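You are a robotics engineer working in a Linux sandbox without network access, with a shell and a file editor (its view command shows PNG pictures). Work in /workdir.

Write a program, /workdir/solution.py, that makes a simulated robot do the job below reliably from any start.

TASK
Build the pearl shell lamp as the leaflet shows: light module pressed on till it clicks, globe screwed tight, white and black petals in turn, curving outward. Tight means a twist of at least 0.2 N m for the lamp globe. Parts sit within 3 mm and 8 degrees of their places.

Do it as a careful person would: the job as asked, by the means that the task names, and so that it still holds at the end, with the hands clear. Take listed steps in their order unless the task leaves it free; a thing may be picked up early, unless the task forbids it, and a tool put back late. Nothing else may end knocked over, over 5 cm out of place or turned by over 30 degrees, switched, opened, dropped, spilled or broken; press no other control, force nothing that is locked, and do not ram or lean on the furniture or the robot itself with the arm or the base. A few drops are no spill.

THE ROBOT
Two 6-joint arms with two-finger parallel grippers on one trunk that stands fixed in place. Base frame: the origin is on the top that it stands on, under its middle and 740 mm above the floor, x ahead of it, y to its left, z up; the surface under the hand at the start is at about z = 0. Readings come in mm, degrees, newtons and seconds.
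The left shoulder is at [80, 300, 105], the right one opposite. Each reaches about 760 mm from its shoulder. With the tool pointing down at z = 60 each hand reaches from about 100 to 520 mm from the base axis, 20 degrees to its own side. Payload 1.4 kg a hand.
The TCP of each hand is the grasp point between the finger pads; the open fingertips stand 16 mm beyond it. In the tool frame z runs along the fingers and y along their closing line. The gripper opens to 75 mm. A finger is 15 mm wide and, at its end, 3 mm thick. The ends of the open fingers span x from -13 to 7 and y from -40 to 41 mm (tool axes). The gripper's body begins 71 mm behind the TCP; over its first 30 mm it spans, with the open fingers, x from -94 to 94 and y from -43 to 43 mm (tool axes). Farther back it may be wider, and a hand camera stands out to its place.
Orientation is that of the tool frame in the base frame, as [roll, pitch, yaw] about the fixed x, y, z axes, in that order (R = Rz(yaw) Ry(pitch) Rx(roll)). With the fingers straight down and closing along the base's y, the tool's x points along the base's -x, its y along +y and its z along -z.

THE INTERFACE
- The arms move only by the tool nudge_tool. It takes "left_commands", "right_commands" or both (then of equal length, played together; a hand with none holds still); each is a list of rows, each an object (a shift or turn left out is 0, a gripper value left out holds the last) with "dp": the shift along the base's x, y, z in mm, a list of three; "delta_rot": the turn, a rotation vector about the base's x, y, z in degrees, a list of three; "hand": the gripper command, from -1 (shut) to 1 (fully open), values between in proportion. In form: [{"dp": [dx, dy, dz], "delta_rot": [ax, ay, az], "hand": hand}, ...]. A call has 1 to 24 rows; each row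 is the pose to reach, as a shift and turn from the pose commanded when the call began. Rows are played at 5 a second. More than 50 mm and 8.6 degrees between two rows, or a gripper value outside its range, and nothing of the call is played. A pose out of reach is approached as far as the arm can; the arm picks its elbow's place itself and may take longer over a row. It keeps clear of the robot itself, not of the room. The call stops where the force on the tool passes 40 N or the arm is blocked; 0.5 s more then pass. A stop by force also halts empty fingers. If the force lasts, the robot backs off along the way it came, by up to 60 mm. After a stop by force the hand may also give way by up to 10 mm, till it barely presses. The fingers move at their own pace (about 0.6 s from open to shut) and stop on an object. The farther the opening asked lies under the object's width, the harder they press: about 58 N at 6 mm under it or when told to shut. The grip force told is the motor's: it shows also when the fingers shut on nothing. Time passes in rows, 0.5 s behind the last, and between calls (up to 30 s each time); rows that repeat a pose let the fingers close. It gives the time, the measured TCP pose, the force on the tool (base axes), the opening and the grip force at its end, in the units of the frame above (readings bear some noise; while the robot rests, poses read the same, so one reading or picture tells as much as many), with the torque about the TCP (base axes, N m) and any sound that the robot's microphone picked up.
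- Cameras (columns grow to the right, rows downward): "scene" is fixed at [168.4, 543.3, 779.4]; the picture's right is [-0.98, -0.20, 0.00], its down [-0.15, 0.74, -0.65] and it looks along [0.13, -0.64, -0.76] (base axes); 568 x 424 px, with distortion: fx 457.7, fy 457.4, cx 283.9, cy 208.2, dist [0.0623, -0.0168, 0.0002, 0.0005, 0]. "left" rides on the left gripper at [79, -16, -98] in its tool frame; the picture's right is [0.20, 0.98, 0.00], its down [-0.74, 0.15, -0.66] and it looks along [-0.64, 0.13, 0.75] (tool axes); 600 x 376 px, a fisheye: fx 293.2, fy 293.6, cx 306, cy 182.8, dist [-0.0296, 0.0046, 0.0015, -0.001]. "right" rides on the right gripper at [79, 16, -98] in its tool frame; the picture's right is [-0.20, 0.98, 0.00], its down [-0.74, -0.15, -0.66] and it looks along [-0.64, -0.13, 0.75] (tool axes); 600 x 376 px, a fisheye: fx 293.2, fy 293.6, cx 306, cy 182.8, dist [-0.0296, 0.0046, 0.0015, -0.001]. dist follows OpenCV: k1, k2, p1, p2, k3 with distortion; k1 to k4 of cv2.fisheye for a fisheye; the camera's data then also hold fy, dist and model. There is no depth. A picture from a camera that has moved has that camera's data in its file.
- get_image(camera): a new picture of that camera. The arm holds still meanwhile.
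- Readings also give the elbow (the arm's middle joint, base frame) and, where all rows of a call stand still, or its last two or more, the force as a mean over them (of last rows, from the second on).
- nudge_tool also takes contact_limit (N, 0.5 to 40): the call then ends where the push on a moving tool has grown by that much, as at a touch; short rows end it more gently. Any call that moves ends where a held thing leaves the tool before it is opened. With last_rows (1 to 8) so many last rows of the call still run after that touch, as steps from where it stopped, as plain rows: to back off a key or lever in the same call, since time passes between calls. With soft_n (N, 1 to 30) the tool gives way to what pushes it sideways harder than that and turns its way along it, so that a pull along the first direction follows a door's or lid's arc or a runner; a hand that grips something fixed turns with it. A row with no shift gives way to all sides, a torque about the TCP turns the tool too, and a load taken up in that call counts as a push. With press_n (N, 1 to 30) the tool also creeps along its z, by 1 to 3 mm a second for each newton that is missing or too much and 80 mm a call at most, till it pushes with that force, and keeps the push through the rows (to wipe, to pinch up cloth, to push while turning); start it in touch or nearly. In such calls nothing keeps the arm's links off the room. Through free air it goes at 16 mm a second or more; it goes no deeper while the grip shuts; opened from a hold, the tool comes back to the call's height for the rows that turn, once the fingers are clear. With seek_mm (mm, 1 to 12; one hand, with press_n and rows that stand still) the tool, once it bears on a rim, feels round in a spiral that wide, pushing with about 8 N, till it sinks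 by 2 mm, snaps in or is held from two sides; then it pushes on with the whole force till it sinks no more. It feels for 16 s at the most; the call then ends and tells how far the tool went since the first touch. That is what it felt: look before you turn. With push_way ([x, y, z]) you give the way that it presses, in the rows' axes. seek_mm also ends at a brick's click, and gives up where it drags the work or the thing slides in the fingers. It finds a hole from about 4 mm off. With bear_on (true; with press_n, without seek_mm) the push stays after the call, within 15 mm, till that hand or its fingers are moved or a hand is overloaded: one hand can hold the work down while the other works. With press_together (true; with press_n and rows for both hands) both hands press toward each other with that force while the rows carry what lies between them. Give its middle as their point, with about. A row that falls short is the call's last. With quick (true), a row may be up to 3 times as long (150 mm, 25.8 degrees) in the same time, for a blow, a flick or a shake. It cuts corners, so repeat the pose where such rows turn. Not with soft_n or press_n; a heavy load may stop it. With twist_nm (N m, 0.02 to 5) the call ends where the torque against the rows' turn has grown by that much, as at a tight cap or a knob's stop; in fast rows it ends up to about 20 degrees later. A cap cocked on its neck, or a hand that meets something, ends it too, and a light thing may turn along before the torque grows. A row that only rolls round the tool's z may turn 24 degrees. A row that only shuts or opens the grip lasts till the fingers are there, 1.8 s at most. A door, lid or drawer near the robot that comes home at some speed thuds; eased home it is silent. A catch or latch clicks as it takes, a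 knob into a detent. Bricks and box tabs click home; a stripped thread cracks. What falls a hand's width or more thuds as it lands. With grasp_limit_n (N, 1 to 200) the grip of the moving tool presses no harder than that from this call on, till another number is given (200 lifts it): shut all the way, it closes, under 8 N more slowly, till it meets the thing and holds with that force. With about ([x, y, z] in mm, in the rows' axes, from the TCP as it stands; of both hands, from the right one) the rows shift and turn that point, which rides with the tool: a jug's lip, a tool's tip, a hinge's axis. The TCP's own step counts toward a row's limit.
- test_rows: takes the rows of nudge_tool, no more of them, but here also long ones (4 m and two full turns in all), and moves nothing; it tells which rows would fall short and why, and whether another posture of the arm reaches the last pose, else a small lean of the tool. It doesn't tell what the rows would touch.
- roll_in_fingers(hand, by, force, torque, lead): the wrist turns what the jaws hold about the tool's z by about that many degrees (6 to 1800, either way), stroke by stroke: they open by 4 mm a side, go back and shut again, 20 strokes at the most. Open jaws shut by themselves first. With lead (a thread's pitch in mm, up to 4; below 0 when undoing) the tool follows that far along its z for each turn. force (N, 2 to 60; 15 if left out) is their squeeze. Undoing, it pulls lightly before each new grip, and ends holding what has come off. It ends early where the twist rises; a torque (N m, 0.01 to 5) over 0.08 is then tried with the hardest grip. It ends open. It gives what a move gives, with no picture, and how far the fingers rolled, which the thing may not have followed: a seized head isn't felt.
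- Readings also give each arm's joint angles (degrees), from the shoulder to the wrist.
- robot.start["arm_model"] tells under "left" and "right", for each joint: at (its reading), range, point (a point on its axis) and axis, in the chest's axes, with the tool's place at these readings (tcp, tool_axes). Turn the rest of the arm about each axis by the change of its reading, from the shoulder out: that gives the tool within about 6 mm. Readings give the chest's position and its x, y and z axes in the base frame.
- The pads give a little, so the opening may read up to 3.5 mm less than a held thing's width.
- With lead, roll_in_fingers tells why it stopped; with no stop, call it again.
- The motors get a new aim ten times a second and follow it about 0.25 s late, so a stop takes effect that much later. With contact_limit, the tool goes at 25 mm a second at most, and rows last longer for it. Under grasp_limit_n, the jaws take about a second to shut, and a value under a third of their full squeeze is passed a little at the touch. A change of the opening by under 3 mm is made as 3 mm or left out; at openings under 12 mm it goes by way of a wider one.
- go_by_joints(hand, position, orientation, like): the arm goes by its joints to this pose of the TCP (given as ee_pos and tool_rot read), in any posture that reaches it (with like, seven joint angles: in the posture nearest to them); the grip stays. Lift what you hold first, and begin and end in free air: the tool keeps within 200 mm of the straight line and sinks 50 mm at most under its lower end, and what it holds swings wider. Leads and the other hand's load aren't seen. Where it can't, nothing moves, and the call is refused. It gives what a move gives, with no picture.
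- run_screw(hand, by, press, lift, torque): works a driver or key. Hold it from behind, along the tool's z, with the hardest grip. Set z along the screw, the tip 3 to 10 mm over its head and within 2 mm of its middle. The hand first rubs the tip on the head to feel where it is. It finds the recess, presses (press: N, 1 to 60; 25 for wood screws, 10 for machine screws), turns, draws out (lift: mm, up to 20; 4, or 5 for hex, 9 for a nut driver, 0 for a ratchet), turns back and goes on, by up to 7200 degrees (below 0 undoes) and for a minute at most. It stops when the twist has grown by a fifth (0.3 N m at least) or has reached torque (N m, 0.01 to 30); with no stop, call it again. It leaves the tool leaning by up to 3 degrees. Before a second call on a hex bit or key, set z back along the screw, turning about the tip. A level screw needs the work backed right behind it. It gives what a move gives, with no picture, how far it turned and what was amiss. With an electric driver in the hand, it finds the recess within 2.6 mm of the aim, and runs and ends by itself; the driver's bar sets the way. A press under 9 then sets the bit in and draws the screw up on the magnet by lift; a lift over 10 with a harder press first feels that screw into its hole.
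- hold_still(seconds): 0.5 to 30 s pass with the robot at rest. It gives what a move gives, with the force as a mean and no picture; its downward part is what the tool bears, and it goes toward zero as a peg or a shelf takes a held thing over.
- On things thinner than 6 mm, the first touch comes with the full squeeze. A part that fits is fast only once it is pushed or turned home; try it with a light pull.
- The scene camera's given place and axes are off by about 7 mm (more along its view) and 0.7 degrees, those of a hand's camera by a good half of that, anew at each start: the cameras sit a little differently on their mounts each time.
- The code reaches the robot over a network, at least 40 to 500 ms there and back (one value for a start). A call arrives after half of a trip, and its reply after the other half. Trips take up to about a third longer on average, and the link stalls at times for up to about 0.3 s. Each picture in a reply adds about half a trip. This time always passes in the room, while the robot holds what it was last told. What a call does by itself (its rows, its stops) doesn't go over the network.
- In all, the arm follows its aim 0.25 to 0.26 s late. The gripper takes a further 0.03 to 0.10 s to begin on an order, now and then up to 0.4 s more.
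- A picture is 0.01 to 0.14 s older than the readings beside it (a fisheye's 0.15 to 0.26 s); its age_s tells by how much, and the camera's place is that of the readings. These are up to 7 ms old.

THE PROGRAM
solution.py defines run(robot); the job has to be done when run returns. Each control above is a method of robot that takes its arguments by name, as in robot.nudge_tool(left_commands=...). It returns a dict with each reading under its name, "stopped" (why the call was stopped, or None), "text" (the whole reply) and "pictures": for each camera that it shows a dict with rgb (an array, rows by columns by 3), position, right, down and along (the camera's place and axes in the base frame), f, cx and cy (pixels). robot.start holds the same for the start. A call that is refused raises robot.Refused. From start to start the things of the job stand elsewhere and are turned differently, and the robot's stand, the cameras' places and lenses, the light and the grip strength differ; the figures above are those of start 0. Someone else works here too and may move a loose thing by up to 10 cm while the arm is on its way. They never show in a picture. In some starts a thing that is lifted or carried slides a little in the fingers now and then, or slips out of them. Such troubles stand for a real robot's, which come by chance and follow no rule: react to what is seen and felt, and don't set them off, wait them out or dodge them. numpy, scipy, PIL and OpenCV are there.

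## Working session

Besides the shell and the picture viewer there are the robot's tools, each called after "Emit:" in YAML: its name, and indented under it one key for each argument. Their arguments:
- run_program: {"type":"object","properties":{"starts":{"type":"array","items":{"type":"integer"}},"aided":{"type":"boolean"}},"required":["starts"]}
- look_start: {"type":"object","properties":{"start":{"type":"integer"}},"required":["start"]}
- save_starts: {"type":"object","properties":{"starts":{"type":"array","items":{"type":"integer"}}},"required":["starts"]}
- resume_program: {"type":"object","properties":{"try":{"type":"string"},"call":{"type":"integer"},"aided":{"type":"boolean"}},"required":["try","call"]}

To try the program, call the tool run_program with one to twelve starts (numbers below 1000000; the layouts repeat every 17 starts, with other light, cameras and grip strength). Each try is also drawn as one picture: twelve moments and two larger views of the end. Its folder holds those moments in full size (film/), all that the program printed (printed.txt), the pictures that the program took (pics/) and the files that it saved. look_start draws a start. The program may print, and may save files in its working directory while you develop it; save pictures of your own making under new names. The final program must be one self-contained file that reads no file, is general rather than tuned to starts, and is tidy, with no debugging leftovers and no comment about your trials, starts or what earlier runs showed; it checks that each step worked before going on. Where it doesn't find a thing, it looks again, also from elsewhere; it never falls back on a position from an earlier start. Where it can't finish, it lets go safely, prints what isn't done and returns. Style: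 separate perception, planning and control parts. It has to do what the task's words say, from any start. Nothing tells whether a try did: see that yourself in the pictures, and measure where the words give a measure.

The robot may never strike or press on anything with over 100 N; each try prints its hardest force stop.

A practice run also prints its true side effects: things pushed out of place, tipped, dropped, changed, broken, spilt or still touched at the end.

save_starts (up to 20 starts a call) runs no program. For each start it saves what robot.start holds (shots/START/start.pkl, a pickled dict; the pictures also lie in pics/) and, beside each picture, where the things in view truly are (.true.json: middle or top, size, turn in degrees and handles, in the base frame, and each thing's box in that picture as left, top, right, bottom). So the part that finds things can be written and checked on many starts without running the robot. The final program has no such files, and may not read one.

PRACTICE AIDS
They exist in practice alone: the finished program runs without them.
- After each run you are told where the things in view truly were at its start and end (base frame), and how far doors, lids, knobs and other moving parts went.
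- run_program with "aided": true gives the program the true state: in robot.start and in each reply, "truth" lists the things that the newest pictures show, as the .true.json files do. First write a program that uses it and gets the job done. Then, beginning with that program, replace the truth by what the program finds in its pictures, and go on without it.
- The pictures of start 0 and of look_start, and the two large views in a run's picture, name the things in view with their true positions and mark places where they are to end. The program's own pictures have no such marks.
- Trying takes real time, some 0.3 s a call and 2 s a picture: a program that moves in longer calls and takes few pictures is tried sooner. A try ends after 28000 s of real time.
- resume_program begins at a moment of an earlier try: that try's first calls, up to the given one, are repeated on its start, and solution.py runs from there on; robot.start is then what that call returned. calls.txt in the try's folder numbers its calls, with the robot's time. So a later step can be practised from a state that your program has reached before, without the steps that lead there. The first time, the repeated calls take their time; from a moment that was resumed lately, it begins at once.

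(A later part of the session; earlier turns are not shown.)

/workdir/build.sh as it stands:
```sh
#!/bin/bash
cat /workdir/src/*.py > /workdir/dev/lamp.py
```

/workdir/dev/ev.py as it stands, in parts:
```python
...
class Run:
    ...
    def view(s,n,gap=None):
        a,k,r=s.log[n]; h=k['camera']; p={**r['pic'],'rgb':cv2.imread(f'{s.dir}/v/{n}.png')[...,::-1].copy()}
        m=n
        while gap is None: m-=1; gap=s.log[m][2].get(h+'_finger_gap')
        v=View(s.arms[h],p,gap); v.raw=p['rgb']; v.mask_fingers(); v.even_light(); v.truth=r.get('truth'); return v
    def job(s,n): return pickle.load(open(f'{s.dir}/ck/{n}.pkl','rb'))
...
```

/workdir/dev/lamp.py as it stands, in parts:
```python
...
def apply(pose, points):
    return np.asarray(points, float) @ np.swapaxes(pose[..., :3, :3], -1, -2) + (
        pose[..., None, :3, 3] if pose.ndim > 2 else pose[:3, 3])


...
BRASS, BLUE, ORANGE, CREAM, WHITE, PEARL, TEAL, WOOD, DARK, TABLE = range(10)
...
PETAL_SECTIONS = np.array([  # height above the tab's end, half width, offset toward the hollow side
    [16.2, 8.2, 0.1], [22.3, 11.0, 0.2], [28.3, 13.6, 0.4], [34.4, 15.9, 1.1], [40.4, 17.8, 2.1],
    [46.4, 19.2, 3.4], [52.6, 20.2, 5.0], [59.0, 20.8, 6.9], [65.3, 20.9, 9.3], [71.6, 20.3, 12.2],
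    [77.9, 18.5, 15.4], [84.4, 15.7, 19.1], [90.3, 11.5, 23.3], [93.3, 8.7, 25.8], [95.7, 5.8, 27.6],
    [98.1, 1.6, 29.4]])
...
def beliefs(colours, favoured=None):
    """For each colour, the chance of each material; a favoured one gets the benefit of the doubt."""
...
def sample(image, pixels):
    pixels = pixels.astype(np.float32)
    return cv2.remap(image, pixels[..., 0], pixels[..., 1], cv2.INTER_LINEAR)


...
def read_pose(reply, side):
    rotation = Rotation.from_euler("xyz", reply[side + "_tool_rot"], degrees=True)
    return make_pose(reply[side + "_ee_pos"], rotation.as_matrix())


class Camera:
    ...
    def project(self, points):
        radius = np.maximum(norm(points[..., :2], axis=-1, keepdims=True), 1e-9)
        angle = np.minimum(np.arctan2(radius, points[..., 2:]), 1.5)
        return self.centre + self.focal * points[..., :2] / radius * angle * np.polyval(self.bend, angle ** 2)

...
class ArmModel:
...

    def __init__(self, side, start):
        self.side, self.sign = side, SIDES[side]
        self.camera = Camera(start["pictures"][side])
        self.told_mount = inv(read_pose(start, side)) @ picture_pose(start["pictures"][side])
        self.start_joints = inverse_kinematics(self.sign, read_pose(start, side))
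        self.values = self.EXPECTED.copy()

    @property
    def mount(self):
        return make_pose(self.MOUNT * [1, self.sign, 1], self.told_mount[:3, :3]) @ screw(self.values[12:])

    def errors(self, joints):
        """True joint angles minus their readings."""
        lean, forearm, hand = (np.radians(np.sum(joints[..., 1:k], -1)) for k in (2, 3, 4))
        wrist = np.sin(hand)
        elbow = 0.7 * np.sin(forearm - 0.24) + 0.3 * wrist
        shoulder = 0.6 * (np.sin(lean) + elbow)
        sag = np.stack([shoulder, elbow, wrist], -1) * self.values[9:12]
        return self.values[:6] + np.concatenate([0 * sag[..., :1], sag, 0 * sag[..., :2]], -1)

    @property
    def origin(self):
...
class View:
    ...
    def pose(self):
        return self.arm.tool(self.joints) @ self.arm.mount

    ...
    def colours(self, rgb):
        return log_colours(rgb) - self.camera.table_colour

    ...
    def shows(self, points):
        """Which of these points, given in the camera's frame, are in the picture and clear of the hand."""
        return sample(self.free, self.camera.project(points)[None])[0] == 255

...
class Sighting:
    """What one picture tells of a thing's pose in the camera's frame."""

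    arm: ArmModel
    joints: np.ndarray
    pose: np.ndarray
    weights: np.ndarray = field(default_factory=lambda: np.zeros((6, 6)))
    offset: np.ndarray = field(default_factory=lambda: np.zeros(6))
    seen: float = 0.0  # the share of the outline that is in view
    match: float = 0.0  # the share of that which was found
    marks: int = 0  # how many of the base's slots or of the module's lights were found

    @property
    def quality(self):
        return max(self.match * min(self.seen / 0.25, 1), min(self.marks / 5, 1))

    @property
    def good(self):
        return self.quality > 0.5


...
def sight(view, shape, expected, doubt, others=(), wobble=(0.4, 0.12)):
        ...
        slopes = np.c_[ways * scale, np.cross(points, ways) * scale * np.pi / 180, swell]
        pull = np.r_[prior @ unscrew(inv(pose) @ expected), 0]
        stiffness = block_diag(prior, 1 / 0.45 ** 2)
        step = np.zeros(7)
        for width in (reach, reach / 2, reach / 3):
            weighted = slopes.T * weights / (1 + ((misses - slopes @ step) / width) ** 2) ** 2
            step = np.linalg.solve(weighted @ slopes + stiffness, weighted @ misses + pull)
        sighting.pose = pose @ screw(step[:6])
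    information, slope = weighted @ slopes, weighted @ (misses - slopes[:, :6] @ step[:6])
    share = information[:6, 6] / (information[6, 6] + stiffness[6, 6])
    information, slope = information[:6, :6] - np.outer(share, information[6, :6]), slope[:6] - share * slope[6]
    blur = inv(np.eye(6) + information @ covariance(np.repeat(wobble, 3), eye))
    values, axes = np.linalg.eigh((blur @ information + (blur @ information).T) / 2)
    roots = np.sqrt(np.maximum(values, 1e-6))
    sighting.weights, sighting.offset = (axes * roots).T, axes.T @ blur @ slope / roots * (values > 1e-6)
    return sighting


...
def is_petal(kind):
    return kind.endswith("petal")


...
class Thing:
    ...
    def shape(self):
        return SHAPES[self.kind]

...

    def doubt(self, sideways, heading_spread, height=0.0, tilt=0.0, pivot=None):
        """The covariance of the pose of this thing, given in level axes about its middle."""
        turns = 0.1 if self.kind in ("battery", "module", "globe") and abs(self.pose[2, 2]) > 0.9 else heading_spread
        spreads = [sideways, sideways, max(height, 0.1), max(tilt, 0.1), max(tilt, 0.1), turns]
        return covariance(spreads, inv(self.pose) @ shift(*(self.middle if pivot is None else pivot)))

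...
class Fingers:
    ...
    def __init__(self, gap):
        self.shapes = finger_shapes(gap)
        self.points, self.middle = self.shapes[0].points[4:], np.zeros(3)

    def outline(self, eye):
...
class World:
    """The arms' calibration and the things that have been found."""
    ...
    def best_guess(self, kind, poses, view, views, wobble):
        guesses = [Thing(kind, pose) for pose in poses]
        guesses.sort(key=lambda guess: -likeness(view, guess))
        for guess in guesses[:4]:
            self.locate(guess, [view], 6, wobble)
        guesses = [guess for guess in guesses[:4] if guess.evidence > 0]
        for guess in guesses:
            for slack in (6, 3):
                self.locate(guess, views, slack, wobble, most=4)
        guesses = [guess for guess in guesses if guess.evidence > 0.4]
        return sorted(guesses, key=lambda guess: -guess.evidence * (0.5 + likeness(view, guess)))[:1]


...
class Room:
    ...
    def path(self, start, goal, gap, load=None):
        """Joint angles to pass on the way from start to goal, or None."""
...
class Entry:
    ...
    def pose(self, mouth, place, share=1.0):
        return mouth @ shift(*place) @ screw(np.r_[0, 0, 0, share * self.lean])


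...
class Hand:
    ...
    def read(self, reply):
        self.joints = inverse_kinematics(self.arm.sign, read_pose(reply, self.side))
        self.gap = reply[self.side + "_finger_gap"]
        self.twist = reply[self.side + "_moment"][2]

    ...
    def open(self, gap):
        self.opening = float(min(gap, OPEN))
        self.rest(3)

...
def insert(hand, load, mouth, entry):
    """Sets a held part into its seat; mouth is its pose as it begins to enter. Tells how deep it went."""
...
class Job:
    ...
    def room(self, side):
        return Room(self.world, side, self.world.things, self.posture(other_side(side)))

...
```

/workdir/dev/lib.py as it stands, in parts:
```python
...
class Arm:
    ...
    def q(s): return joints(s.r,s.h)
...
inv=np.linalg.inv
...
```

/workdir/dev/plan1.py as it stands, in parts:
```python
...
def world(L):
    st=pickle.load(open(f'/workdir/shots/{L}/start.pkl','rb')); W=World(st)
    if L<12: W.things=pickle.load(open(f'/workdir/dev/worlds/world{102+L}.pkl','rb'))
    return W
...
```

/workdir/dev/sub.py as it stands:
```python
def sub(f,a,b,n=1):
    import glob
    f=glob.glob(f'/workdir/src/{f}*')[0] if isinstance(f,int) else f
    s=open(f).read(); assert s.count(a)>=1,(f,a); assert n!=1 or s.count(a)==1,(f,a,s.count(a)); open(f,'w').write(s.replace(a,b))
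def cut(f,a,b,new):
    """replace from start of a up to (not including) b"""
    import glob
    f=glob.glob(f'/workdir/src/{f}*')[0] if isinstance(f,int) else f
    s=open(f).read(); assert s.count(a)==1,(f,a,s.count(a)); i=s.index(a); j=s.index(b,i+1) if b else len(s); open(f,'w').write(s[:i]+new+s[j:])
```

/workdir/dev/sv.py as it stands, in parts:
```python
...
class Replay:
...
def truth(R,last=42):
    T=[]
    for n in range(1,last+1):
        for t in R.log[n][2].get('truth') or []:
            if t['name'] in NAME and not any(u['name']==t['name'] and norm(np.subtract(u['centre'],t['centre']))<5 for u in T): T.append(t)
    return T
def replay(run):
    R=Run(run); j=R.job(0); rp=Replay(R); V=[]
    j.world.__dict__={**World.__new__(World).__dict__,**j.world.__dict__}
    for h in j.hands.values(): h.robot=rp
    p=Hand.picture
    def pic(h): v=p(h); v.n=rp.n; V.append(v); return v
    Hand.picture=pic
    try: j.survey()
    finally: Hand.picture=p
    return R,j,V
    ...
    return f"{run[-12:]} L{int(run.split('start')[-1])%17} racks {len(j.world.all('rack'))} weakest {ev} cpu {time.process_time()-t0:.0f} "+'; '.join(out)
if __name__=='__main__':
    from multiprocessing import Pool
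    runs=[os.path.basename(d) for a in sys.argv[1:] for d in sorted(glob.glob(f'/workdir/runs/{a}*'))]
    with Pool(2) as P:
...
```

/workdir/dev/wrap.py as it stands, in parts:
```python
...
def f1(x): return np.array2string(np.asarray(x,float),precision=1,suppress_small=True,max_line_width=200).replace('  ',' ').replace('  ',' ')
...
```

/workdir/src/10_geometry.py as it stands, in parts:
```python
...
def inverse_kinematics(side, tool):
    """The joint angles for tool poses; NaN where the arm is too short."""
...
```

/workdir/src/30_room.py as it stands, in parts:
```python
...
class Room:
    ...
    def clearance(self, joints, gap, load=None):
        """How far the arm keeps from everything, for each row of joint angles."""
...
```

```bash
cd /workdir && sed -n 1,136p src/15_shapes.py
```

```text
def thinned(points, cell):
    return points[np.unique(np.round(points / cell), axis=0, return_index=True)[1]]


class Shape:
    """A closed surface lofted through rings of points, with a material for each band."""

    def __init__(self, rings, materials, spacing=3.0):
        rings = np.asarray(rings, float)
        caps = [np.broadcast_to(ring.mean(0), ring.shape)[None] for ring in (rings[0], rings[-1])]
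        grid = np.concatenate([caps[0], rings, caps[1]])
        a, b = grid[:-1], np.roll(grid[:-1], -1, 1)
        d, c = grid[1:], np.roll(grid[1:], -1, 1)
        bands, around = a.shape[:2]
        self.points = rings.reshape(-1, 3)
        self.middle = (self.points.min(0) + self.points.max(0)) / 2
        self.radius = norm(self.points - self.middle, axis=1).max()
        self.quads = np.stack([a, b, c, d], 2).reshape(-1, 4, 3)
        self.centres = self.quads.mean(1)
        self.normals = unit(np.cross(c - a, d - b)).reshape(-1, 3)
        self.materials = np.repeat(materials, around)
        face = np.arange(bands * around).reshape(bands, around)
        edges = [(a[1:-1], d[1:-1], face[1:-1], np.roll(face, 1, 1)[1:-1]), (a[1:], b[1:], face[1:], face[:-1])]
        start, end, one, other = (np.concatenate([e[k].reshape((-1,) + e[k].shape[2:]) for e in edges])
                                  for k in range(4))
        counts = np.maximum(np.round(norm(end - start, axis=1) / spacing), 1).astype(int)
        edge = np.repeat(np.arange(len(counts)), counts)
        along = np.concatenate([(np.arange(n) + 0.5) / n for n in counts])[:, None]
        self.edge_points = start[edge] + along * (end - start)[edge]
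        self.edge_steps = (end - start)[edge] / counts[edge, None]
        self.edge_faces = np.stack([one[edge], other[edge]], 1)

    @cached_property
    def skin(self):
        """Points all over the surface, about 3 mm apart."""
        points = []
        for a, b, c, d in self.quads:
            u, v = (np.linspace(0, 1, int(max(norm(p - q), norm(r - s)) / 2.5) + 2)
                    for p, q, r, s in ((a, b, c, d), (a, d, b, c)))
            u, v = (grid.reshape(-1, 1) for grid in np.meshgrid(u, v))
            points.append((a * (1 - u) + b * u) * (1 - v) + (d * (1 - u) + c * u) * v)
        return thinned(np.concatenate(points), 3.0)

    def facing(self, eye):
        return np.sum(self.normals * (eye - self.centres), 1) > 0

    def hides(self, eye, points):
        """Which points lie behind this shape when seen from the eye (all in its own frame)."""
        front = self.facing(eye)
        corners = self.quads[front] - eye
        rays = points - eye
        within = np.ones((len(points), len(corners)), bool)
        for k in range(4):
            within &= rays @ np.cross(corners[:, k], corners[:, (k + 1) % 4]).T <= 0
        depth = np.sum(self.normals[front] * (self.centres[front] - eye), 1)
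        return (within & ((rays - 1.5 * unit(rays)) @ self.normals[front].T < depth)).any(1)

    def outline(self, eye):
        """The visible points on the silhouette and on the borders between materials.

        Gives the points, the steps along the edge, the way out of the material, and the material.
        """
        faces = self.edge_faces
        front = self.facing(eye)[faces]
        border = front.all(1) & (self.materials[faces[:, 0]] != self.materials[faces[:, 1]])
        chosen = (front[:, 0] != front[:, 1]) | border
        faces, front, border = faces[chosen], front[chosen], border[chosen]
        first = np.where(border, self.materials[faces[:, 0]] < self.materials[faces[:, 1]], front[:, 0])
        inner, outer = np.where(first, faces.T, faces.T[::-1])
        points, steps = self.edge_points[chosen], self.edge_steps[chosen]
        away = np.where(border[:, None], self.centres[outer] - self.centres[inner],
                        self.normals[inner] + self.normals[outer])
        outward = unit(np.cross(steps, points - eye))
        outward *= np.sign(np.sum(outward * away, 1))[:, None]
        seen = ~self.hides(eye, points + 0.3 * outward) & (self.materials[inner] != TABLE)
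        return points[seen], steps[seen], outward[seen], self.materials[inner][seen]


BRASS, BLUE, ORANGE, CREAM, WHITE, PEARL, TEAL, WOOD, DARK, TABLE = range(10)


def turned_shape(profile, materials, around=32, spacing=3.0):
    """A body of revolution about z from (radius, height) pairs."""
    angles = np.arange(around) * 2 * np.pi / around
    return Shape([np.c_[r * np.cos(angles), r * np.sin(angles), np.full(around, z)] for r, z in profile],
                 materials, spacing)


def oblong(x0, x1, y0, y1, z):
    return [(x0, y0, z), (x1, y0, z), (x1, y1, z), (x0, y1, z)]



PETAL_SECTIONS = np.array([  # height above the tab's end, half width, offset toward the hollow side
    [16.2, 8.2, 0.1], [22.3, 11.0, 0.2], [28.3, 13.6, 0.4], [34.4, 15.9, 1.1], [40.4, 17.8, 2.1],
    [46.4, 19.2, 3.4], [52.6, 20.2, 5.0], [59.0, 20.8, 6.9], [65.3, 20.9, 9.3], [71.6, 20.3, 12.2],
    [77.9, 18.5, 15.4], [84.4, 15.7, 19.1], [90.3, 11.5, 23.3], [93.3, 8.7, 25.8], [95.7, 5.8, 27.6],
    [98.1, 1.6, 29.4]])
FINGER_SECTIONS = np.array([  # tool z; x of back and front; y of inner back, inner front, outer front, outer back
    [-65.0, -98.0, 6.5, 3.0, -1.0, 27.0, 14.0], [-40.0, -58.0, 6.2, 3.4, -0.8, 19.3, 10.0],
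    [-10.7, -29.0, 5.7, 0.9, 1.1, 7.7, 6.0], [4.7, -17.3, 5.8, 0.6, -0.2, 5.1, 4.0],
    [16.0, -5.4, 5.7, 0.3, 0.3, 3.0, 3.0]])


def petal_shape(material):
    """z runs from the end of the brass tab to the tip, y points to the hollow side."""
    def ring(z, half, y, edge, middle):
        return [(-half, y - edge, z), (0, y - middle, z), (half, y - edge, z),
                (half, y + edge, z), (0, y + middle, z), (-half, y + edge, z)]

    tab = [ring(z, 7.7, 0, 2.4, 2.4) for z in (0, 15.8)]
    blade = [ring(z, half, y, 0.3, min(1.7, half / 2)) for z, half, y in PETAL_SECTIONS]
    return Shape(tab + blade, [BRASS] * 2 + [material] * (len(blade) + 1))


def finger_shapes(gap):
    rings = np.array([[(back, a, z), (front, b, z), (front, c, z), (back, d, z)]
                      for z, back, front, a, b, c, d in FINGER_SECTIONS]) + [0, gap / 2, 0]
    return [Shape(r, [DARK] * 6) for r in (rings, rings[:, ::-1] * [1, -1, 1])]


BASE_TOP, SOCKET_TOP, SOCKET_WIDTH = 40.0, 62.0, 40.0
SLOT_RING, SLOT_AREA, TAB_DEPTH = 60.0, 81.6, 14.0
LIGHT_RING, LIGHT_HEIGHT = 9.9, 24.5
SHAPES = {
    "base": turned_shape([(85.8, 0), (85.8, 18), (79.4, 18), (79.4, 39.4), (27, 40), (27, 43.5), (20.6, 43.5),
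                          (20.6, 61)],
                         [DARK] * 3 + [ORANGE] * 2 + [BRASS] * 4, around=48, spacing=6.0),
    "battery": turned_shape([(13.9, z) for z in (0, 32.5, 36.5, 40)], [BLUE, BLUE, WHITE, BLUE, BLUE]),
    "module": turned_shape([(14.5, 18), (14.5, 0), (18.5, 0), (18.5, 24)], [TABLE, TABLE, WHITE, TABLE, WHITE]),
    "globe": turned_shape([(24.5, 0), (24.5, 14), (27.8, 20), (29.2, 26), (29.2, 54), (26, 62), (21.7, 70), (16, 75),
                           (1, 78)], [BRASS] * 2 + [CREAM] * 8),
    "white petal": petal_shape(PEARL),
    "black petal": petal_shape(TEAL),
    "rack": Shape([oblong(-110, 110, -20, 20, z) for z in (0, 18)], [WOOD] * 3, spacing=5.0),
}
```

```bash
cd /workdir/dev && cat > tone.py <<'E'
from sv import *
BL=np.array([(f*h,y,z) for z,h,y in PETAL_SECTIONS[1:-3] for f in (-.6,-.3,0,.3,.6)]); TB=np.array([(x,0,z) for x in (-4,0,4) for z in (4,8,12)],float)
def tone(v,pose):
    p=apply(pose,BL); s=v.shows(p)
    if s.sum()<10: return None
    c=v.colours(sample(v.rgb,v.camera.project(p[s])[None])[0]); t=apply(pose,TB); st=v.shows(t)
    b=beliefs(v.colours(sample(v.rgb,v.camera.project(t)[None])[0]),np.full(9,BRASS))[st,BRASS].mean() if st.sum()>3 else np.nan
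    return np.median(c[:,0]),b
def one(run):
    R,j,V=replay(run); T=truth(R); out=[]
    for th in j.world.things:
        if not is_petal(th.kind): continue
        c=cen(th.kind,th.pose); t=min(T,key=lambda t:norm(c-t['centre'])); k=NAME[t['name']] if norm(c-t['centre'])<25 else 'phantom'
        for s in th.sightings:
            v=[v for v in V if v.joints is s.joints][0]; r=tone(v,s.pose)
            if r and s.good: out.append(('survey',k,run,v.n,*r))
    for e in R.ev:
        if e['k']=='thing' and is_petal(e['kind']) and e['match']>.5 and e['n']:
            v=R.view(e['n']); r=tone(v,e['after']); up=(v.pose@e['after'])[2,2]>.8
            if r: out.append(('fitted' if up else 'close',e['kind'],run,e['n'],*r))
        if e['k']=='load' and is_petal(e['after'].kind) and not e.get('follow') and not e['others']:
            v=R.view(e['n']); r=tone(v,inv(e['camera'])@e['after'].pose)
            if r: out.append(('own',e['after'].kind,run,e['n'],*r))
    return out
if __name__=='__main__':
    from multiprocessing import Pool
    runs=[os.path.basename(d) for a in sys.argv[1:] for d in sorted(glob.glob(f'/workdir/runs/{a}*'))]
    with Pool(2) as P: D=sum(P.map(one,runs),[])
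    pickle.dump(D,open('tone.pkl','wb'))
    for w in ('survey','close','own','fitted'):
        for k in ('white petal','black petal','phantom'):
            X=np.array([d[4:] for d in D if d[:2]==(w,k)])
            if len(X): print(w,k,len(X),np.percentile(X[:,0],[0,2,10,50,90,98,100]),'brass',np.nanpercentile(X[:,1],[0,2,10,50]))
    print([(d[0],d[1][0],d[2][-7:],d[3],round(float(d[4]),2)) for d in D if (d[1][0]=='w')!=(d[4]>-.3)][:30])
E
export OMP_NUM_THREADS=1 OPENBLAS_NUM_THREADS=1; time python3 tone.py 055 054 052 2>&1 | tail -14
```

```text
"""

The above exception was the direct cause of the following exception:

Traceback (most recent call last):
  File "/workdir/dev/tone.py", line 28, in <module>
    with Pool(2) as P: D=sum(P.map(one,runs),[])
                             ~~~~~^^^^^^^^^^
FileNotFoundError: [Errno 2] No such file or directory: '/workdir/runs/054_start176/ck/0.pkl'
real	2m33.362s
user	4m32.690s
sys	0m2.998s
```

```bash
cd /workdir/dev && python3 - <<'E'
s=open('sv.py').read()
s=s.replace("""R=Run(run); j=R.job(0); rp=Replay(R); V=[]
    j.world.__dict__={**World.__new__(World).__dict__,**j.world.__dict__}
""","""R=Run(run); j=R.job(min(int(f[:-4]) for f in os.listdir(R.dir+'/ck'))); rp=Replay(R); V=[]; W=j.world; W.things,W.mounts,W.fallen=[],[],set()
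    for h,a in W.arms.items(): a.values=a.EXPECTED.copy(); a.camera.table_colour=np.array([4.68,.065,-.09],np.float32); j.hands[h].aim=j.hands[h].joints=a.start_joints
""")
open('sv.py','w').write(s)
E
export OMP_NUM_THREADS=1 OPENBLAS_NUM_THREADS=1; time python3 tone.py 055 054 052 2>&1 | tail -14
```

```text
survey white petal 467 [0.16 0.21 0.25 0.34 0.53 0.61 0.68] brass [0.   0.45 0.7  1.  ]
survey black petal 530 [-1.19 -1.04 -0.96 -0.65 -0.32 -0.17  0.32] brass [0.   0.   0.52 1.  ]
survey phantom 3 [-0.74 -0.74 -0.73 -0.69 -0.64 -0.63 -0.63] brass [0.14 0.14 0.14 0.16]
close white petal 831 [-1.05 -0.42 -0.15  0.32  0.45  0.57  0.65] brass [0. 0. 0. 1.]
close black petal 3458 [-1.27 -1.08 -0.97 -0.78 -0.5  -0.22  0.26] brass [0.   0.   0.   0.19]
own white petal 134 [-1.27 -0.29 -0.04  0.13  0.37  0.49  0.54] brass [0.59 0.66 0.94 0.99]
own black petal 110 [-1.58 -1.44 -1.26 -1.07 -0.28  0.06  0.47] brass [0.03 0.64 0.89 0.99]
fitted white petal 53 [-1.   -0.61 -0.16  0.02  0.19  0.35  0.36] brass [0.   0.   0.01 0.12]
fitted black petal 58 [-1.35 -1.3  -1.23 -0.97 -0.52 -0.41  0.09] brass [0.   0.   0.   0.32]
[('survey', 'b', 'tart206', 16, -0.18), ('survey', 'b', 'tart206', 20, -0.29), ('survey', 'b', 'tart206', 18, -0.09), ('survey', 'b', 'tart206', 8, -0.02), ('own', 'b', 'tart206', 589, 0.47), ('survey', 'b', 'tart211', 16, -0.22), ('survey', 'b', 'tart211', 18, -0.13), ('close', 'b', 'tart211', 695, -0.27), ('close', 'b', 'tart211', 698, -0.24), ('survey', 'b', 'tart212', 8, -0.26), ('survey', 'b', 'tart212', 18, -0.29), ('close', 'w', 'tart212', 336, -0.72), ('close', 'w', 'tart212', 336, -0.65), ('close', 'w', 'tart212', 336, -0.72), ('close', 'w', 'tart212', 336, -0.66), ('close', 'b', 'tart212', 675, -0.19), ('own', 'b', 'tart212', 680, -0.09), ('close',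 'w', 'tart214', 386, -0.35), ('close', 'w', 'tart214', 386, -0.4), ('close', 'w', 'tart214', 386, -0.35), ('close', 'w', 'tart214', 417, -0.66), ('fitted', 'w', 'tart214', 417, -0.61), ('fitted', 'w', 'tart214', 417, -0.61), ('close', 'w', 'tart214', 413, -0.3), ('close', 'w', 'tart214', 413, -0.32), ('close', 'w', 'tart214', 413, -0.3), ('close', 'w', 'tart214', 410, -0.49), ('close', 'w', 'tart214', 417, -0.41), ('close', 'w', 'tart214', 417, -0.43), ('survey', 'b', 'tart215', 18, -0.23)]
real	4m19.138s
user	7m37.964s
sys	0m5.155s
```

```bash
cd /workdir && python3 - <<'E'
import sys; sys.path.insert(0,'dev')
from sub import *
sub(20,'''    marks: int = 0  # how many of the base's slots or of the module's lights were found
''','''    marks: int = 0  # how many of the base's slots or of the module's lights were found
    tone: float = 0.0  # the log brightness of the thing's face beside the table's
''')
sub(20,'''    information, slope = weighted @ slopes, weighted @ (misses - slopes[:, :6] @ step[:6])
''','''    face = apply(sighting.pose, shape.skin)
    face = sample(view.rgb, view.camera.project(face)[None])[0][view.shows(face)]
    sighting.tone = np.median(view.colours(face)[:, 0]) if len(face) else 0.0
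    information, slope = weighted @ slopes, weighted @ (misses - slopes[:, :6] @ step[:6])
''')
sub(25,'''    def doubt(self, sideways,''','''    @property
    def suits_its_colour(self):
        """Whether a petal is as light or as dark as its kind; in single pictures a black one may mirror the light."""
        light = sum(s.seen * s.good * (s.tone + 0.1) for s in self.sightings) > 0
        return not is_petal(self.kind) or light == (self.kind == "white petal")

    def doubt(self, sideways,''')
sub(25,'''if guess.evidence > 0.4]''','''if guess.evidence > 0.4 and guess.suits_its_colour]''')
sub(25,'''        self.points, self.middle = self.shapes[0].points[4:], np.zeros(3)
''','''        self.points = self.skin = self.shapes[0].points[4:]
        self.middle = np.zeros(3)
''')
E
./build.sh; cd dev; export OMP_NUM_THREADS=1 OPENBLAS_NUM_THREADS=1; python3 sv.py 055_start215 055_start206; cd ..; sed -n '/DROP/,$p' runs/055_start204/out.txt | head -8 | cut -c1-200; python3 - <<'E'
import sys; sys.path.insert(0,'/workdir/dev')
from ev import *
R=Run('055_start204'); W=R.job(153).world
for n in range(90,312):
    if R.log[n][0]!='get_image': continue
    v=R.view(n); T=[t for t in v.truth if t['name']=='light module']; c=np.array([116,-409,12.]); p=apply(inv(v.pose),c[None])
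    if T or v.shows(p)[0]: print(n,v.arm.side[0],f1(v.pose[:3,3]),T and (T[0]['centre'],T[0]['tilt']),v.shows(p),f1(v.camera.project(p)[0]))
E
```

```text
055_start215 L11 racks 2 weakest [((1.7), 'white'), ((3.7), 'base')] cpu 23 
055_start206 L2 racks 2 weakest [((3.1), 'batte'), ((3.5), 'base')] cpu 17 
[92 162s] DROP module [ 175.5 -486.4 84.9] ([116.0, -409.0, 12.0], 180)
Trying again: dropped.
[94 166s] search module [ 175.5 -486.4 84.9]
[145 267s]   found [ 117.5 -412.8 12.1] ev 1.37 truth [116.0, -409.0, 12.0] tilt 180 err [ 1.5 -3.8 0.1] dtilt -0.0
[145 267s] PICK module right cost 9.5 w 35.5 open 54 gc 0.0 at [ 117.5 -412.8 12.1] down 0.
[152 284s]   take truth [116.0, -409.0, 12.0] tilt 180 err [ 0.8 -5.3 3. ] dtilt -0.2
Trying again: the right arm stopped: out of reach, approached as far as the arm can: row 1 (row 1: the arm would meet the robot's body.
[153 285s] search module [ 117.5 -412.8 12.1]
92 r [ 148.5 -426.9 189. ] ([116.0, -409.0, 12.0], 180) [False] [276.4 -46.9]
97 r [ 128.4 -403.3 198. ] ([116.0, -409.0, 12.0], 180) [False] [284.5 -27.7]
100 r [ 253.1 -409.9 193.2] ([116.0, -409.0, 12.0], 180) [False] [222.5 193.9]
105 r [ -2.9 -487.7 132.6] ([116.0, -409.0, 12.0], 180) [ True] [446. 80.1]
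110 l [ 318.7 -252.2 133.4] ([116.0, -409.0, 12.0], 180) [ True] [289.1 115.5]
114 l [ 81.6 -125.7 218. ] ([116.0, -409.0, 12.0], 180) [ True] [290.8 114.4]
118 l [ 313.5 -247.7 183.6] ([116.0, -409.0, 12.0], 180) [ True] [231.3 176.4]
122 l [ 123.3 -204. 206.2] ([116.0, -409.0, 12.0], 180) [ True] [336.4 65.4]
125 l [ 262.9 -140.3 91.3] ([116.0, -409.0, 12.0], 180) [ True] [226. 72.6]
130 r [ 236.8 -401. 259. ] ([116.0, -409.0, 12.0], 180) [False] [ 35.3 -48.1]
133 r [ 184. -349.6 310.6] ([116.0, -409.0, 12.0], 180) [False] [111.5 -35. ]
136 r [ 119.5 -274.2 262.3] ([116.0, -409.0, 12.0], 180) [ True] [147.7 37.9]
141 l [ 321. -249.1 130.6] ([116.0, -409.0, 12.0], 180) [ True] [293.1 118.9]
145 l [ 84.6 -125.6 219.3] ([116.0, -409.0, 12.0], 180) [ True] [292.2 112.5]
150 r [ 43.7 -400.4 189.3] ([116.0, -409.0, 12.0], 180) [ True] [313.7 84.7]
152 r [ 41.9 -400.9 153.2] ([116.0, -409.0, 12.0], 180) [ True] [316.3 115.8]
158 l [ 320.2 -247.1 122.6] ([116.0, -409.0, 12.0], 180) [ True] [298. 123.5]
161 l [110.9 -64. 131. ] ([116.0, -409.0, 12.0], 180) [ True] [276.2 111.9]
164 l [nan nan nan] ([116.0, -409.0, 12.0], 180) [False] [nan nan]
169 r [ 234.4 -405. 258.6] ([116.0, -409.0, 12.0], 180) [False] [ 38. -53.3]
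172 r [ 179.8 -349.5 310.5] ([116.0, -409.0, 12.0], 180) [False] [115.7 -35.3]
175 r [ 118. -275.4 263.7] ([116.0, -409.0, 12.0], 180) [ True] [149.3 37.4]
180 l [ 320.9 -250.5 131.9] ([116.0, -409.0, 12.0], 180) [ True] [290.5 117.3]
184 l [ 84.2 -126.2 220.2] ([116.0, -409.0, 12.0], 180) [ True] [291.9 112.8]
189 r [ 80.4 -245.7 260.8] ([116.0, -409.0, 12.0], 180) [ True] [61.1 52.6]
192 r [ 159.3 -287. 298.8] ([116.0, -409.0, 12.0], 180) [False] [ 99. -123.5]
195 r [ 278.4 -287.4 249.7] ([116.0, -409.0, 12.0], 180) [False] [ 60.5 -154.7]
198 r [206.1 -69.7 400.4] ([116.0, -409.0, 12.0], 180) [ True] [112. 279.6]
201 r [ 94.8 -173.5 289.9] ([116.0, -409.0, 12.0], 180) [ True] [ 54.8 143.5]
204 r [ 59.1 -283.7 252.2] ([116.0, -409.0, 12.0], 180) [False] [ 67.6 -115. ]
207 r [ 29.7 -146.2 384. ] ([116.0, -409.0, 12.0], 180) [False] [ 18.9 274.2]
211 l [245.4 386.7 250.3] ([116.0, -409.0, 12.0], 180) [False] [ 412.2 -221. ]
214 l [189.4 331.7 300.8] ([116.0, -409.0, 12.0], 180) [False] [ 400.3 -223.9]
217 l [124.8 260.9 252.5] ([116.0, -409.0, 12.0], 180) [False] [ 232.3 -228.2]
220 l [ 79.1 232. 254.2] ([116.0, -409.0, 12.0], 180) [False] [ 17. -118.2]
223 l [152.3 275.2 290.8] ([116.0, -409.0, 12.0], 180) [False] [-45.1 -42.4]
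226 l [275.2 274.2 243.8] ([116.0, -409.0, 12.0], 180) [False] [-40.2 -49.9]
229 l [217.6 49.1 389. ] ([116.0, -409.0, 12.0], 180) [False] [ 404.8 -209.6]
232 l [ 92.2 161.5 279.4] ([116.0, -409.0, 12.0], 180) [False] [ 35.7 -119.9]
235 l [ 56.1 281.4 246.9] ([116.0, -409.0, 12.0], 180) [ True] [ 64.1 133.6]
238 l [ 34.1 128.2 378.5] ([116.0, -409.0, 12.0], 180) [False] [234.9 -67.7]
242 l [ 320.6 -245.3 121. ] ([116.0, -409.0, 12.0], 180) [ True] [301. 125.4]
245 l [111. -64.2 130.4] ([116.0, -409.0, 12.0], 180) [ True] [277.2 113.3]
248 l [ 200.6 -138.1 139.9] ([116.0, -409.0, 12.0], 180) [ True] [281.7 106.8]
253 r [ 235.4 -403.4 258.2] ([116.0, -409.0, 12.0], 180) [False] [ 36.4 -52.8]
256 r [ 179. -349.2 309.5] ([116.0, -409.0, 12.0], 180) [False] [117.8 -34.6]
259 r [ 119.6 -275.4 261.1] ([116.0, -409.0, 12.0], 180) [ True] [149.5 39.1]
262 r [ 80.3 -246.7 261.4] ([116.0, -409.0, 12.0], 180) [ True] [60.6 57.3]
265 r [ 158.4 -290. 298.1] ([116.0, -409.0, 12.0], 180) [False] [ 101.3 -125.2]
268 r [ 277.5 -289.2 251.4] ([116.0, -409.0, 12.0], 180) [False] [ 65.1 -158. ]
271 r [206.1 -70.3 398.8] ([116.0, -409.0, 12.0], 180) [ True] [111.3 279.7]
274 r [ 90.4 -176. 289.5] ([116.0, -409.0, 12.0], 180) [ True] [ 56. 143.5]
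277 r [ 59.1 -283.6 251.8] ([116.0, -409.0, 12.0], 180) [False] [ 65.8 -113.9]
280 r [ 28.1 -148.4 384.9] ([116.0, -409.0, 12.0], 180) [False] [ 19.5 274. ]
284 l [244.1 387.5 248.3] ([116.0, -409.0, 12.0], 180) [False] [ 412.4 -220.9]
287 l [190.3 334.5 299.8] ([116.0, -409.0, 12.0], 180) [False] [ 399.1 -224.2]
290 l [126.9 260.2 255.7] ([116.0, -409.0, 12.0], 180) [False] [ 236.4 -228.9]
293 l [ 80.2 231.4 256.1] ([116.0, -409.0, 12.0], 180) [False] [ 18.3 -119.4]
296 l [155.6 273.7 293.9] ([116.0, -409.0, 12.0], 180) [False] [-43.5 -44.9]
299 l [276.6 274.4 245.3] ([116.0, -409.0, 12.0], 180) [False] [-40. -50.3]
302 l [216.9 49.8 390.2] ([116.0, -409.0, 12.0], 180) [False] [ 406.4 -208.9]
305 l [ 93.9 162. 280.3] ([116.0, -409.0, 12.0], 180) [False] [ 36.4 -122.4]
308 l [ 56.8 281.1 246.4] ([116.0, -409.0, 12.0], 180) [ True] [ 64.1 133.8]
311 l [ 32.6 126.3 378.1] ([116.0, -409.0, 12.0], 180) [False] [234.4 -67.1]
```

```bash
cd /workdir && cat src/30_room.py && sed -n '/^def inverse_kinematics/,/^def joint_margin/p' src/10_geometry.py && python3 - <<'E'
import sys; sys.path.insert(0,'/workdir/dev')
from ev import *
R=Run('055_start215'); j=R.job(696)
for n in (724,725,749):
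    r=R.log[n][2]; q=inverse_kinematics(1,read_pose(r,'left')); print(n,f1(q),r['left_elbow'],r['left_ee_pos'],r['left_ft_force'],j.room('left').clearance(q[None],75,None))
R=Run('055_start204'); print(R.log[163][2]['left_joint angles'],R.log[163][2]['left_ee_pos'])
E
```

```text
# ======================================================================================
# PLANNING: free space, paths, grasps and the way of each part to the lamp
# ======================================================================================

OPEN = 75.0
PARKED = np.array([-45.0, -30, 97, 70, 90, 0])
JOINT_WEIGHTS = np.array([1.5, 1.3, 1.0, 0.9, 0.9, 0.7])
FAR = 30.0  # clearances beyond this are not told apart
LEAFLET_FOOT, LEAFLET_LEAN = 470.0, 0.73  # the leaflet stands behind the parts and leans back

# Bodies are lists of balls: x, y, z, radius.
ARM_BALLS = [
    np.array([(0, 0, z, 38) for z in (60, 110, 160, 210)] + [(0, 0, 264, 48)]),
    np.array([(x, 0, 60, 38) for x in (20, 70, 120, 170, 210)]),
    np.array([(0, 0, 0, 44), (37, 0, 0, 40)]),
    np.array([(0, 0, 0, 40)])]
BERTH = np.outer([20] * 5 + [48, 48, 42], [0, 0, 0, 1])  # the robot keeps the other arm so far from the lower links
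PALM_BALLS = np.array([(x, y, -82, 22) for x in (-76, -45, -14) for y in (-27, 0, 27)]
                      + [(-44, 0, z, 33) for z in (-110, -135)] + [(25, 0, -106, 18), (52, 0, -104, 20)])
BODY_BALLS = np.array(  # the arms' mounts and the mast, with the margin that the robot keeps from them
    [(57, (300 + y) * side, 35, 48) for side in (1, -1) for y in (-68, -34, 0, 34, 68)]
    + [(68, 300, 100, 63), (68, -300, 100, 63), (-2, 0, 42, 60)]
    + [(-4, 0, z, 50) for z in range(70, 700, 35)], float)


@lru_cache(maxsize=64)
def hand_balls(side, gap):
    balls = []
    for z in (14.5, 10, 5, 0, -6, -13, -21, -30, -41, -54):
        back, front, *edges = (np.interp(z, FINGER_SECTIONS[:, 0], column) for column in FINGER_SECTIONS.T[1:])
        size = (edges[2] - edges[1]) / 2
        for x in np.linspace(back + size * 0.6, front - size * 0.8, int((front - back) / (2 * size + 1)) + 2):
            inner, outer = (np.interp(x, (back, front), pair) for pair in (edges[:2], edges[:1:-1]))
            radius = max((outer - inner) / 2, 0.7 * size)
            balls += [(x, way * (gap / 2 + inner + radius), z, radius) for way in (1, -1)]
    return np.r_[balls, PALM_BALLS, [(*ArmModel.MOUNT * [1, SIDES[side], 1], 16)]]


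@lru_cache(maxsize=None)
def part_balls(kind):
    points = thinned(SHAPES[kind].skin, 12.0)
    return np.c_[points, np.full(len(points), 3.0)]


def placed(pose, balls):
    points = apply(pose, balls[:, :3])
    return np.concatenate([points, np.broadcast_to(balls[:, 3:], points.shape[:-1] + (1,))], -1)


def gap_between(balls, others):
    """The least gap between each of several bodies and one other body."""
    flat = balls.reshape(-1, 4)
    gaps = (cdist(flat[:, :3], others[:, :3]) - others[:, 3]).min(1) - flat[:, 3]
    return gaps.reshape(balls.shape[:-1]).min(-1)


@dataclass
class Posture:
    """An arm's joints, the gap of its fingers, and the balls of what it holds, in the tool's frame."""

    joints: np.ndarray
    gap: float = OPEN
    load: np.ndarray = field(default_factory=lambda: np.zeros((0, 4)))


def arm_balls(arm, posture):
    """The balls of the upper arm, of the rest of the arm, and of the hand with its load."""
    *links, tool = arm.links(posture.joints)
    upper, *lower = (placed(link, balls) for link, balls in zip(links, ARM_BALLS))
    return upper, np.concatenate(lower, -2), placed(tool, np.r_[hand_balls(arm.side, round(posture.gap)), posture.load])


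class Room:
    """The free space of one arm among the things and beside the other arm."""

    def __init__(self, world, side, things, other=None):
        self.world, self.side, self.arm = world, side, world.arms[side]
        self.cloud = cKDTree(np.concatenate([[0 * UP]] + [apply(thing.pose, thing.shape.skin) for thing in things]))
        self.height = self.cloud.maxes[2]
        upper, lower, hand = arm_balls(world.arms[other_side(side)], other or Posture(PARKED))
        self.other = np.concatenate([upper, lower, hand], -2).reshape(-1, 4)
        self.bodies = np.r_[BODY_BALLS, np.concatenate([upper, lower + BERTH, hand], -2).reshape(-1, 4)]
        self.wall = world.free_ahead

    def clearance(self, joints, gap, load=None):
        """How far the arm keeps from everything, for each row of joint angles."""
        posture = Posture(joints, gap) if load is None else Posture(joints, gap, load)
        upper, lower, hand = arm_balls(self.arm, posture)
        balls = np.concatenate([lower, hand], 1)
        x, _, z, radius = np.moveaxis(balls, -1, 0)
        gaps = np.minimum(z - radius + 3 * (radius < 3), FAR)
        gaps = np.minimum(gaps, np.where(z - radius < 290, (self.wall - x + LEAFLET_LEAN * z) * 0.8 - radius, FAR))
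        for chosen, size in ((radius < 8, 8), (radius >= 8, 45)):
            chosen &= z - radius < self.height + FAR
            near = self.cloud.query(balls[chosen][:, :3], distance_upper_bound=FAR + size)[0]
            gaps[chosen] = np.minimum(gaps[chosen], near - radius[chosen])
        near = (cdist(self.bodies[:, :3], balls[:, [0, 5, 7, 8, -1], :3].reshape(-1, 3)).min(1) < 330)
        gaps = np.minimum(gaps.min(1), gap_between(balls, self.bodies[near]) if near.any() else FAR)
        own = norm(hand[:, :, None, :3] - upper[:, None, :, :3], axis=-1) - hand[:, :, None, 3] - upper[:, None, :, 3]
        barred = cdist(joints, self.world.barred[self.side]).min(1, initial=FAR)
        berth = gap_between(np.concatenate([upper, lower + BERTH], 1), self.other)
        return np.min([gaps, own.min((1, 2)), barred, berth], 0)

    def free(self, joints, least, gap, load=None):
        """Which of many rows of joint angles leave this much clearance."""
        chunks = [self.clearance(joints[first:first + 50], gap, load) for first in range(0, len(joints), 50)]
        return np.concatenate([[], *chunks]) > least

    def wariness(self, joints):
        """A cost for each row of joint angles that grows with the steps that have failed near it."""
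        return 2 * np.nan_to_num(np.exp(-(cdist(joints, self.world.mishaps[self.side]) / 15) ** 2)).sum(1)

    def costs(self, stations, least=0.0):
        """The cost of each candidate that has to pass all stations, each of tool poses and a gap.

        It rises steeply before the joints' limits, the stretched arm and the least clearance.
        """
        joints = [self.arm.joints_for(tools) for tools, _ in stations]
        margin = np.min([joint_margin(q) for q in joints], 0)
        elbow = np.nan_to_num(np.min([q[:, 2] for q in joints], 0))
        room = np.where((margin > 1.5) & (elbow > 21), FAR, -np.inf)
        for q, (_, gaps) in zip(joints, stations):
            gaps = np.broadcast_to(gaps, room.shape)
            for gap in np.unique(gaps):
                chosen = (gaps == gap) & (room > least)
                if chosen.any():
                    room[chosen] = np.minimum(room[chosen], self.clearance(q[chosen], gap))
        cost = (np.interp(margin, (1.5, 4, 8, 16, 40), (12, 3, 1, 0.5, 0.2))
                + np.interp(room - least, (0, 2, 3, 5, 10, 30), (16, 6, 3, 1.5, 0.7, 0.2))
                + np.interp(elbow, (21, 28, 40, 55), (12, 3, 1, 0))
                + np.max([self.wariness(q) for q in joints], 0))
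        return np.where(room > least, cost, np.inf)

    def path(self, start, goal, gap, load=None):
        """Joint angles to pass on the way from start to goal, or None."""
        ends = np.array([start, goal])
        tools = self.arm.tool(ends)
        nodes = [ends, self.arm.joints_for(tools @ shift(z=-50))]
        nodes += [self.arm.joints_for(shift(z=rise) @ tools) for rise in (40, 90, 160)]
        for posture in ([-25, 95, 70, 90], [-10, 70, 75, 90], [-50, 110, 60, 90]):
            nodes.append(np.c_[ends[:, 0], [posture] * 2, ends[:, 5]])
        random = np.random.default_rng(0)
        for extra in (0, 40, 150):
            nodes.append(start + random.random((extra, 1)) * (goal - start) + random.normal(0, 25, (extra, 6)))
            points = np.concatenate(nodes)
            points = np.r_[ends, points[2:][joint_margin(points[2:]) > 3]]
            room = self.clearance(points, gap, load)
            usable = (room > 8) | (np.arange(len(points)) < 2)
            way = self.shortest_way(points[usable], room[usable], gap, load)
            if way is not None:
                return way
        return None

    def shortest_way(self, points, room, gap, load):
        queue, reached = [(0.0, 0.0, 0, [])], set()
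        lengths = cdist(points * JOINT_WEIGHTS, points * JOINT_WEIGHTS) + 5
        for _ in range(600):
            if not queue:
                break
            _, length, node, way = heapq.heappop(queue)
            if node in reached or way and not self.passable(points[[way[-1], node]], room[[way[-1], node]], gap, load):
                continue
            if node == 1:
                return points[way[1:] + [1]]
            reached.add(node)
            for onward in set(range(len(points))) - reached:
                total = length + lengths[node, onward]
                heapq.heappush(queue, (total + lengths[onward, 1] * (onward != 1), total, onward, way + [node]))
        return None

    def passable(self, ends, room, gap, load):
        """Whether a straight move of the joints keeps well clear; less is asked close to tight ends."""
        travel = 7 * norm((ends[1] - ends[0]) * JOINT_WEIGHTS)
        share = np.linspace(0, 1, int(travel / 20) + 3)[1:-1]
        needed = np.minimum(room[0] - 1 + share * travel / 25, room[1] - 1 + (1 - share) * travel / 25)
        joints = ends[0] + share[:, None] * (ends[1] - ends[0])
        return all((self.clearance(joints[k::3], gap, load) > np.minimum(needed[k::3], 20)).all()
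                   for k in (1, 0, 2) if len(share) > k)


def other_side(side):
    return "right" if side == "left" else "left"


def nearer_first(point):
    return sorted(SIDES, key=lambda side: -SIDES[side] * point[1])
def inverse_kinematics(side, tool):
    """The joint angles for tool poses; NaN where the arm is too short."""
    wrist = tool @ inv(WRIST_TO_TOOL)
    centre = wrist[..., :3, 3] - [60, 300 * side, 105]
    azimuth = heading(centre)
    local = turn("z", -azimuth) @ wrist
    swing = np.degrees(np.arcsin(np.clip(local[..., 1, 0], -1, 1)))
    pitch = (np.degrees(np.arctan2(-local[..., 2, 0], local[..., 0, 0])) + 90) % 360 - 90
    rest = turn("z", -swing) @ turn("y", -pitch) @ local
    roll = np.degrees(np.arctan2(rest[..., 2, 1], rest[..., 1, 1]))
    out = np.hypot(centre[..., 0], centre[..., 1]) - 20 - 74 * np.cos(np.radians(pitch))
    up = centre[..., 2] + 74 * np.sin(np.radians(pitch))
    upper, lower = 264.0, np.hypot(245, 60)
    cosine = (out ** 2 + up ** 2 - upper ** 2 - lower ** 2) / (2 * upper * lower)
    bend = np.arccos(np.where(abs(cosine) <= 1, cosine, np.nan))
    lean = np.degrees(np.arctan2(out, up) - np.arctan2(lower * np.sin(bend), upper + lower * cosine))
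    elbow = np.degrees(bend + np.arctan2(60, 245))
    return np.stack([-side * azimuth, lean, elbow, pitch - lean - elbow + 90, 90 + side * swing, -side * roll], -1)


def joint_margin(joints):
724 [ 71.4 35.8 84.1 -6.6 90.1 109.6] [116.2, 135.0, 319.1] [226.1, -323.0, 167.9] [0.0, -0.2, -3.0] [-94.06]
725 [69.2 65.6 20.7 40. 88.4 45.3] [153.1, 56.9, 213.9] [266.3, -344.3, 123.6] [-0.7, 1.5, 2.0] [-64.7]
749 [50.2 70.1 24.1 32.2 41.3 44.4] [232.0, 94.0, 196.0] [350.1, -275.2, 115.5] [-9.2, 10.2, 3.6] [4.22]
[60.4, 73.1, 0.0, 18.4, 59.2, 28.5, 22.4] [198.3, -255.5, 94.3]
```

```bash
cd /workdir && grep -n "JOINT_M" src/10_geometry.py; sed -n '/^def lay_places/,/^def [a-k,m-z]/p;/^def viewpoints/,/^def [a-u,w-z]/p' src/35_routes.py; grep -n "^def \|^class \|^    def " src/35_routes.py | tr '\n' ' ' | sed 's/(\([^)]*\))//g'
```

```text
102:JOINT_MIN = np.array([-148.0, -88, 2, -88, 2, -118])
103:JOINT_MAX = np.array([173.0, 118, 175, 88, 178, 118])
139:    return np.nan_to_num(np.minimum(joints - JOINT_MIN, JOINT_MAX - joints).min(-1), nan=-99.0)
def lay_places(room, kind, grasp, like=None):
    """Steps that lay a held part on a free place, the middle of the table first, and if told, as it lay before."""
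    random, count, shape = np.random.default_rng(1), 400, SHAPES[kind]
    rests = resting_poses(kind)
    if like is not None and is_petal(kind):
        rests = [min(rests, key=lambda rest: abs(rest[2, 1] - like[2, 1]))]
    rests = np.array(rests)[np.arange(count) % len(rests)]
    fingers = placed(rests @ grasp.tool, hand_balls(room.side, round(grasp.opening)))
    drops = np.clip((fingers[..., 3] - fingers[..., 2]).max(1) + 1, 0, 10)
    places = random.uniform([130, -330, 0], [430, 330, 0], (count, 3))
    poses = shift(*places.T) @ turn("z", random.uniform(0, 360, count)) @ rests
    space = room.cloud.query(apply(poses, shape.points[::3]).reshape(-1, 3))[0].reshape(count, -1).min(1)
    space = np.minimum(space, gap_between(placed(poses, part_balls(kind)), BODY_BALLS))
    for index in np.argsort(abs(places[:, 1]) + abs(places[:, 0] - 250) / 2):
        if space[index] > 30:
            for step in pick_steps(room, kind, shift(z=drops[index]) @ poses[index], [grasp], "lay"):
                yield replace(step, seat=shift(z=-drops[index]) @ step.pose)


def petal_matches(world, kind, slots, things):
def viewpoints(room, point, posture, count):
    """Joint angles, unlike each other, from which a hand's camera sees a point well."""
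    random, tries = np.random.default_rng(2), 1500
    bearing = heading(point - [60, 300 * room.arm.sign, 0]) + random.uniform(-60, 60, tries)
    tools = (turn("z", bearing) @ turn("y", 180 - random.uniform(0, 70, tries))
             @ turn("z", random.uniform(-110, 110, tries)))
    distance = random.uniform(220, 380, tries)
    tools = shift(*point) @ tools @ shift(*(distance[:, None] * unit(np.array([0.5, 0, -1])) - [79, 0, -98]).T)
    joints = room.arm.joints_for(tools)
    usable = np.flatnonzero(joint_margin(joints) > 6)
    joints = joints[usable[np.argsort((distance + 200 * tools[:, 2, 2])[usable])]]
    joints = joints[room.free(joints, 25, posture.gap, posture.load)][:60]
    chosen = list(joints[:1])
    while 0 < len(chosen) < min(count, len(joints)):
        chosen.append(joints[cdist(joints, chosen).min(1).argmax()])
    return chosen


def in_sight(eye, points, balls):
26:class Grasp: 40:class Step: 54:    def tool: 59:def round_grasps: 68:def edge_grasps: 85:def pinch_grasps: 92:def part_turns: 97:def slot_pose: 103:class Entry: 114:    def pose: 118:def entry_for: 127:def best_steps: 133:def tools_for: 137:def pick_steps: 150:def fit_steps: 160:    def entering: 178:def hands_apart: 188:class Planner: 191:    def __init__: 197:    def priced: 203:    def from_table: 220:    def from_hand: 234:    def passes_back: 238:    def passes: 255:    def meeting: 285:    def lay_steps: 298:def lay_places: 317:def petal_matches: 328:def least_cost: 332:def white_slots: 334:    def cost: 342:def top_tools: 350:def press_step: 363:def best_stroke: 380:def base_turn: 386:    def slot_cost: 390:    def cost: 397:def blocker_step: 411:def vantage: 427:    def worth: 439:def viewpoints: 457:def in_sight: 465:def watch_posts: 487:    def worth: 504:def watch_pair: 
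```

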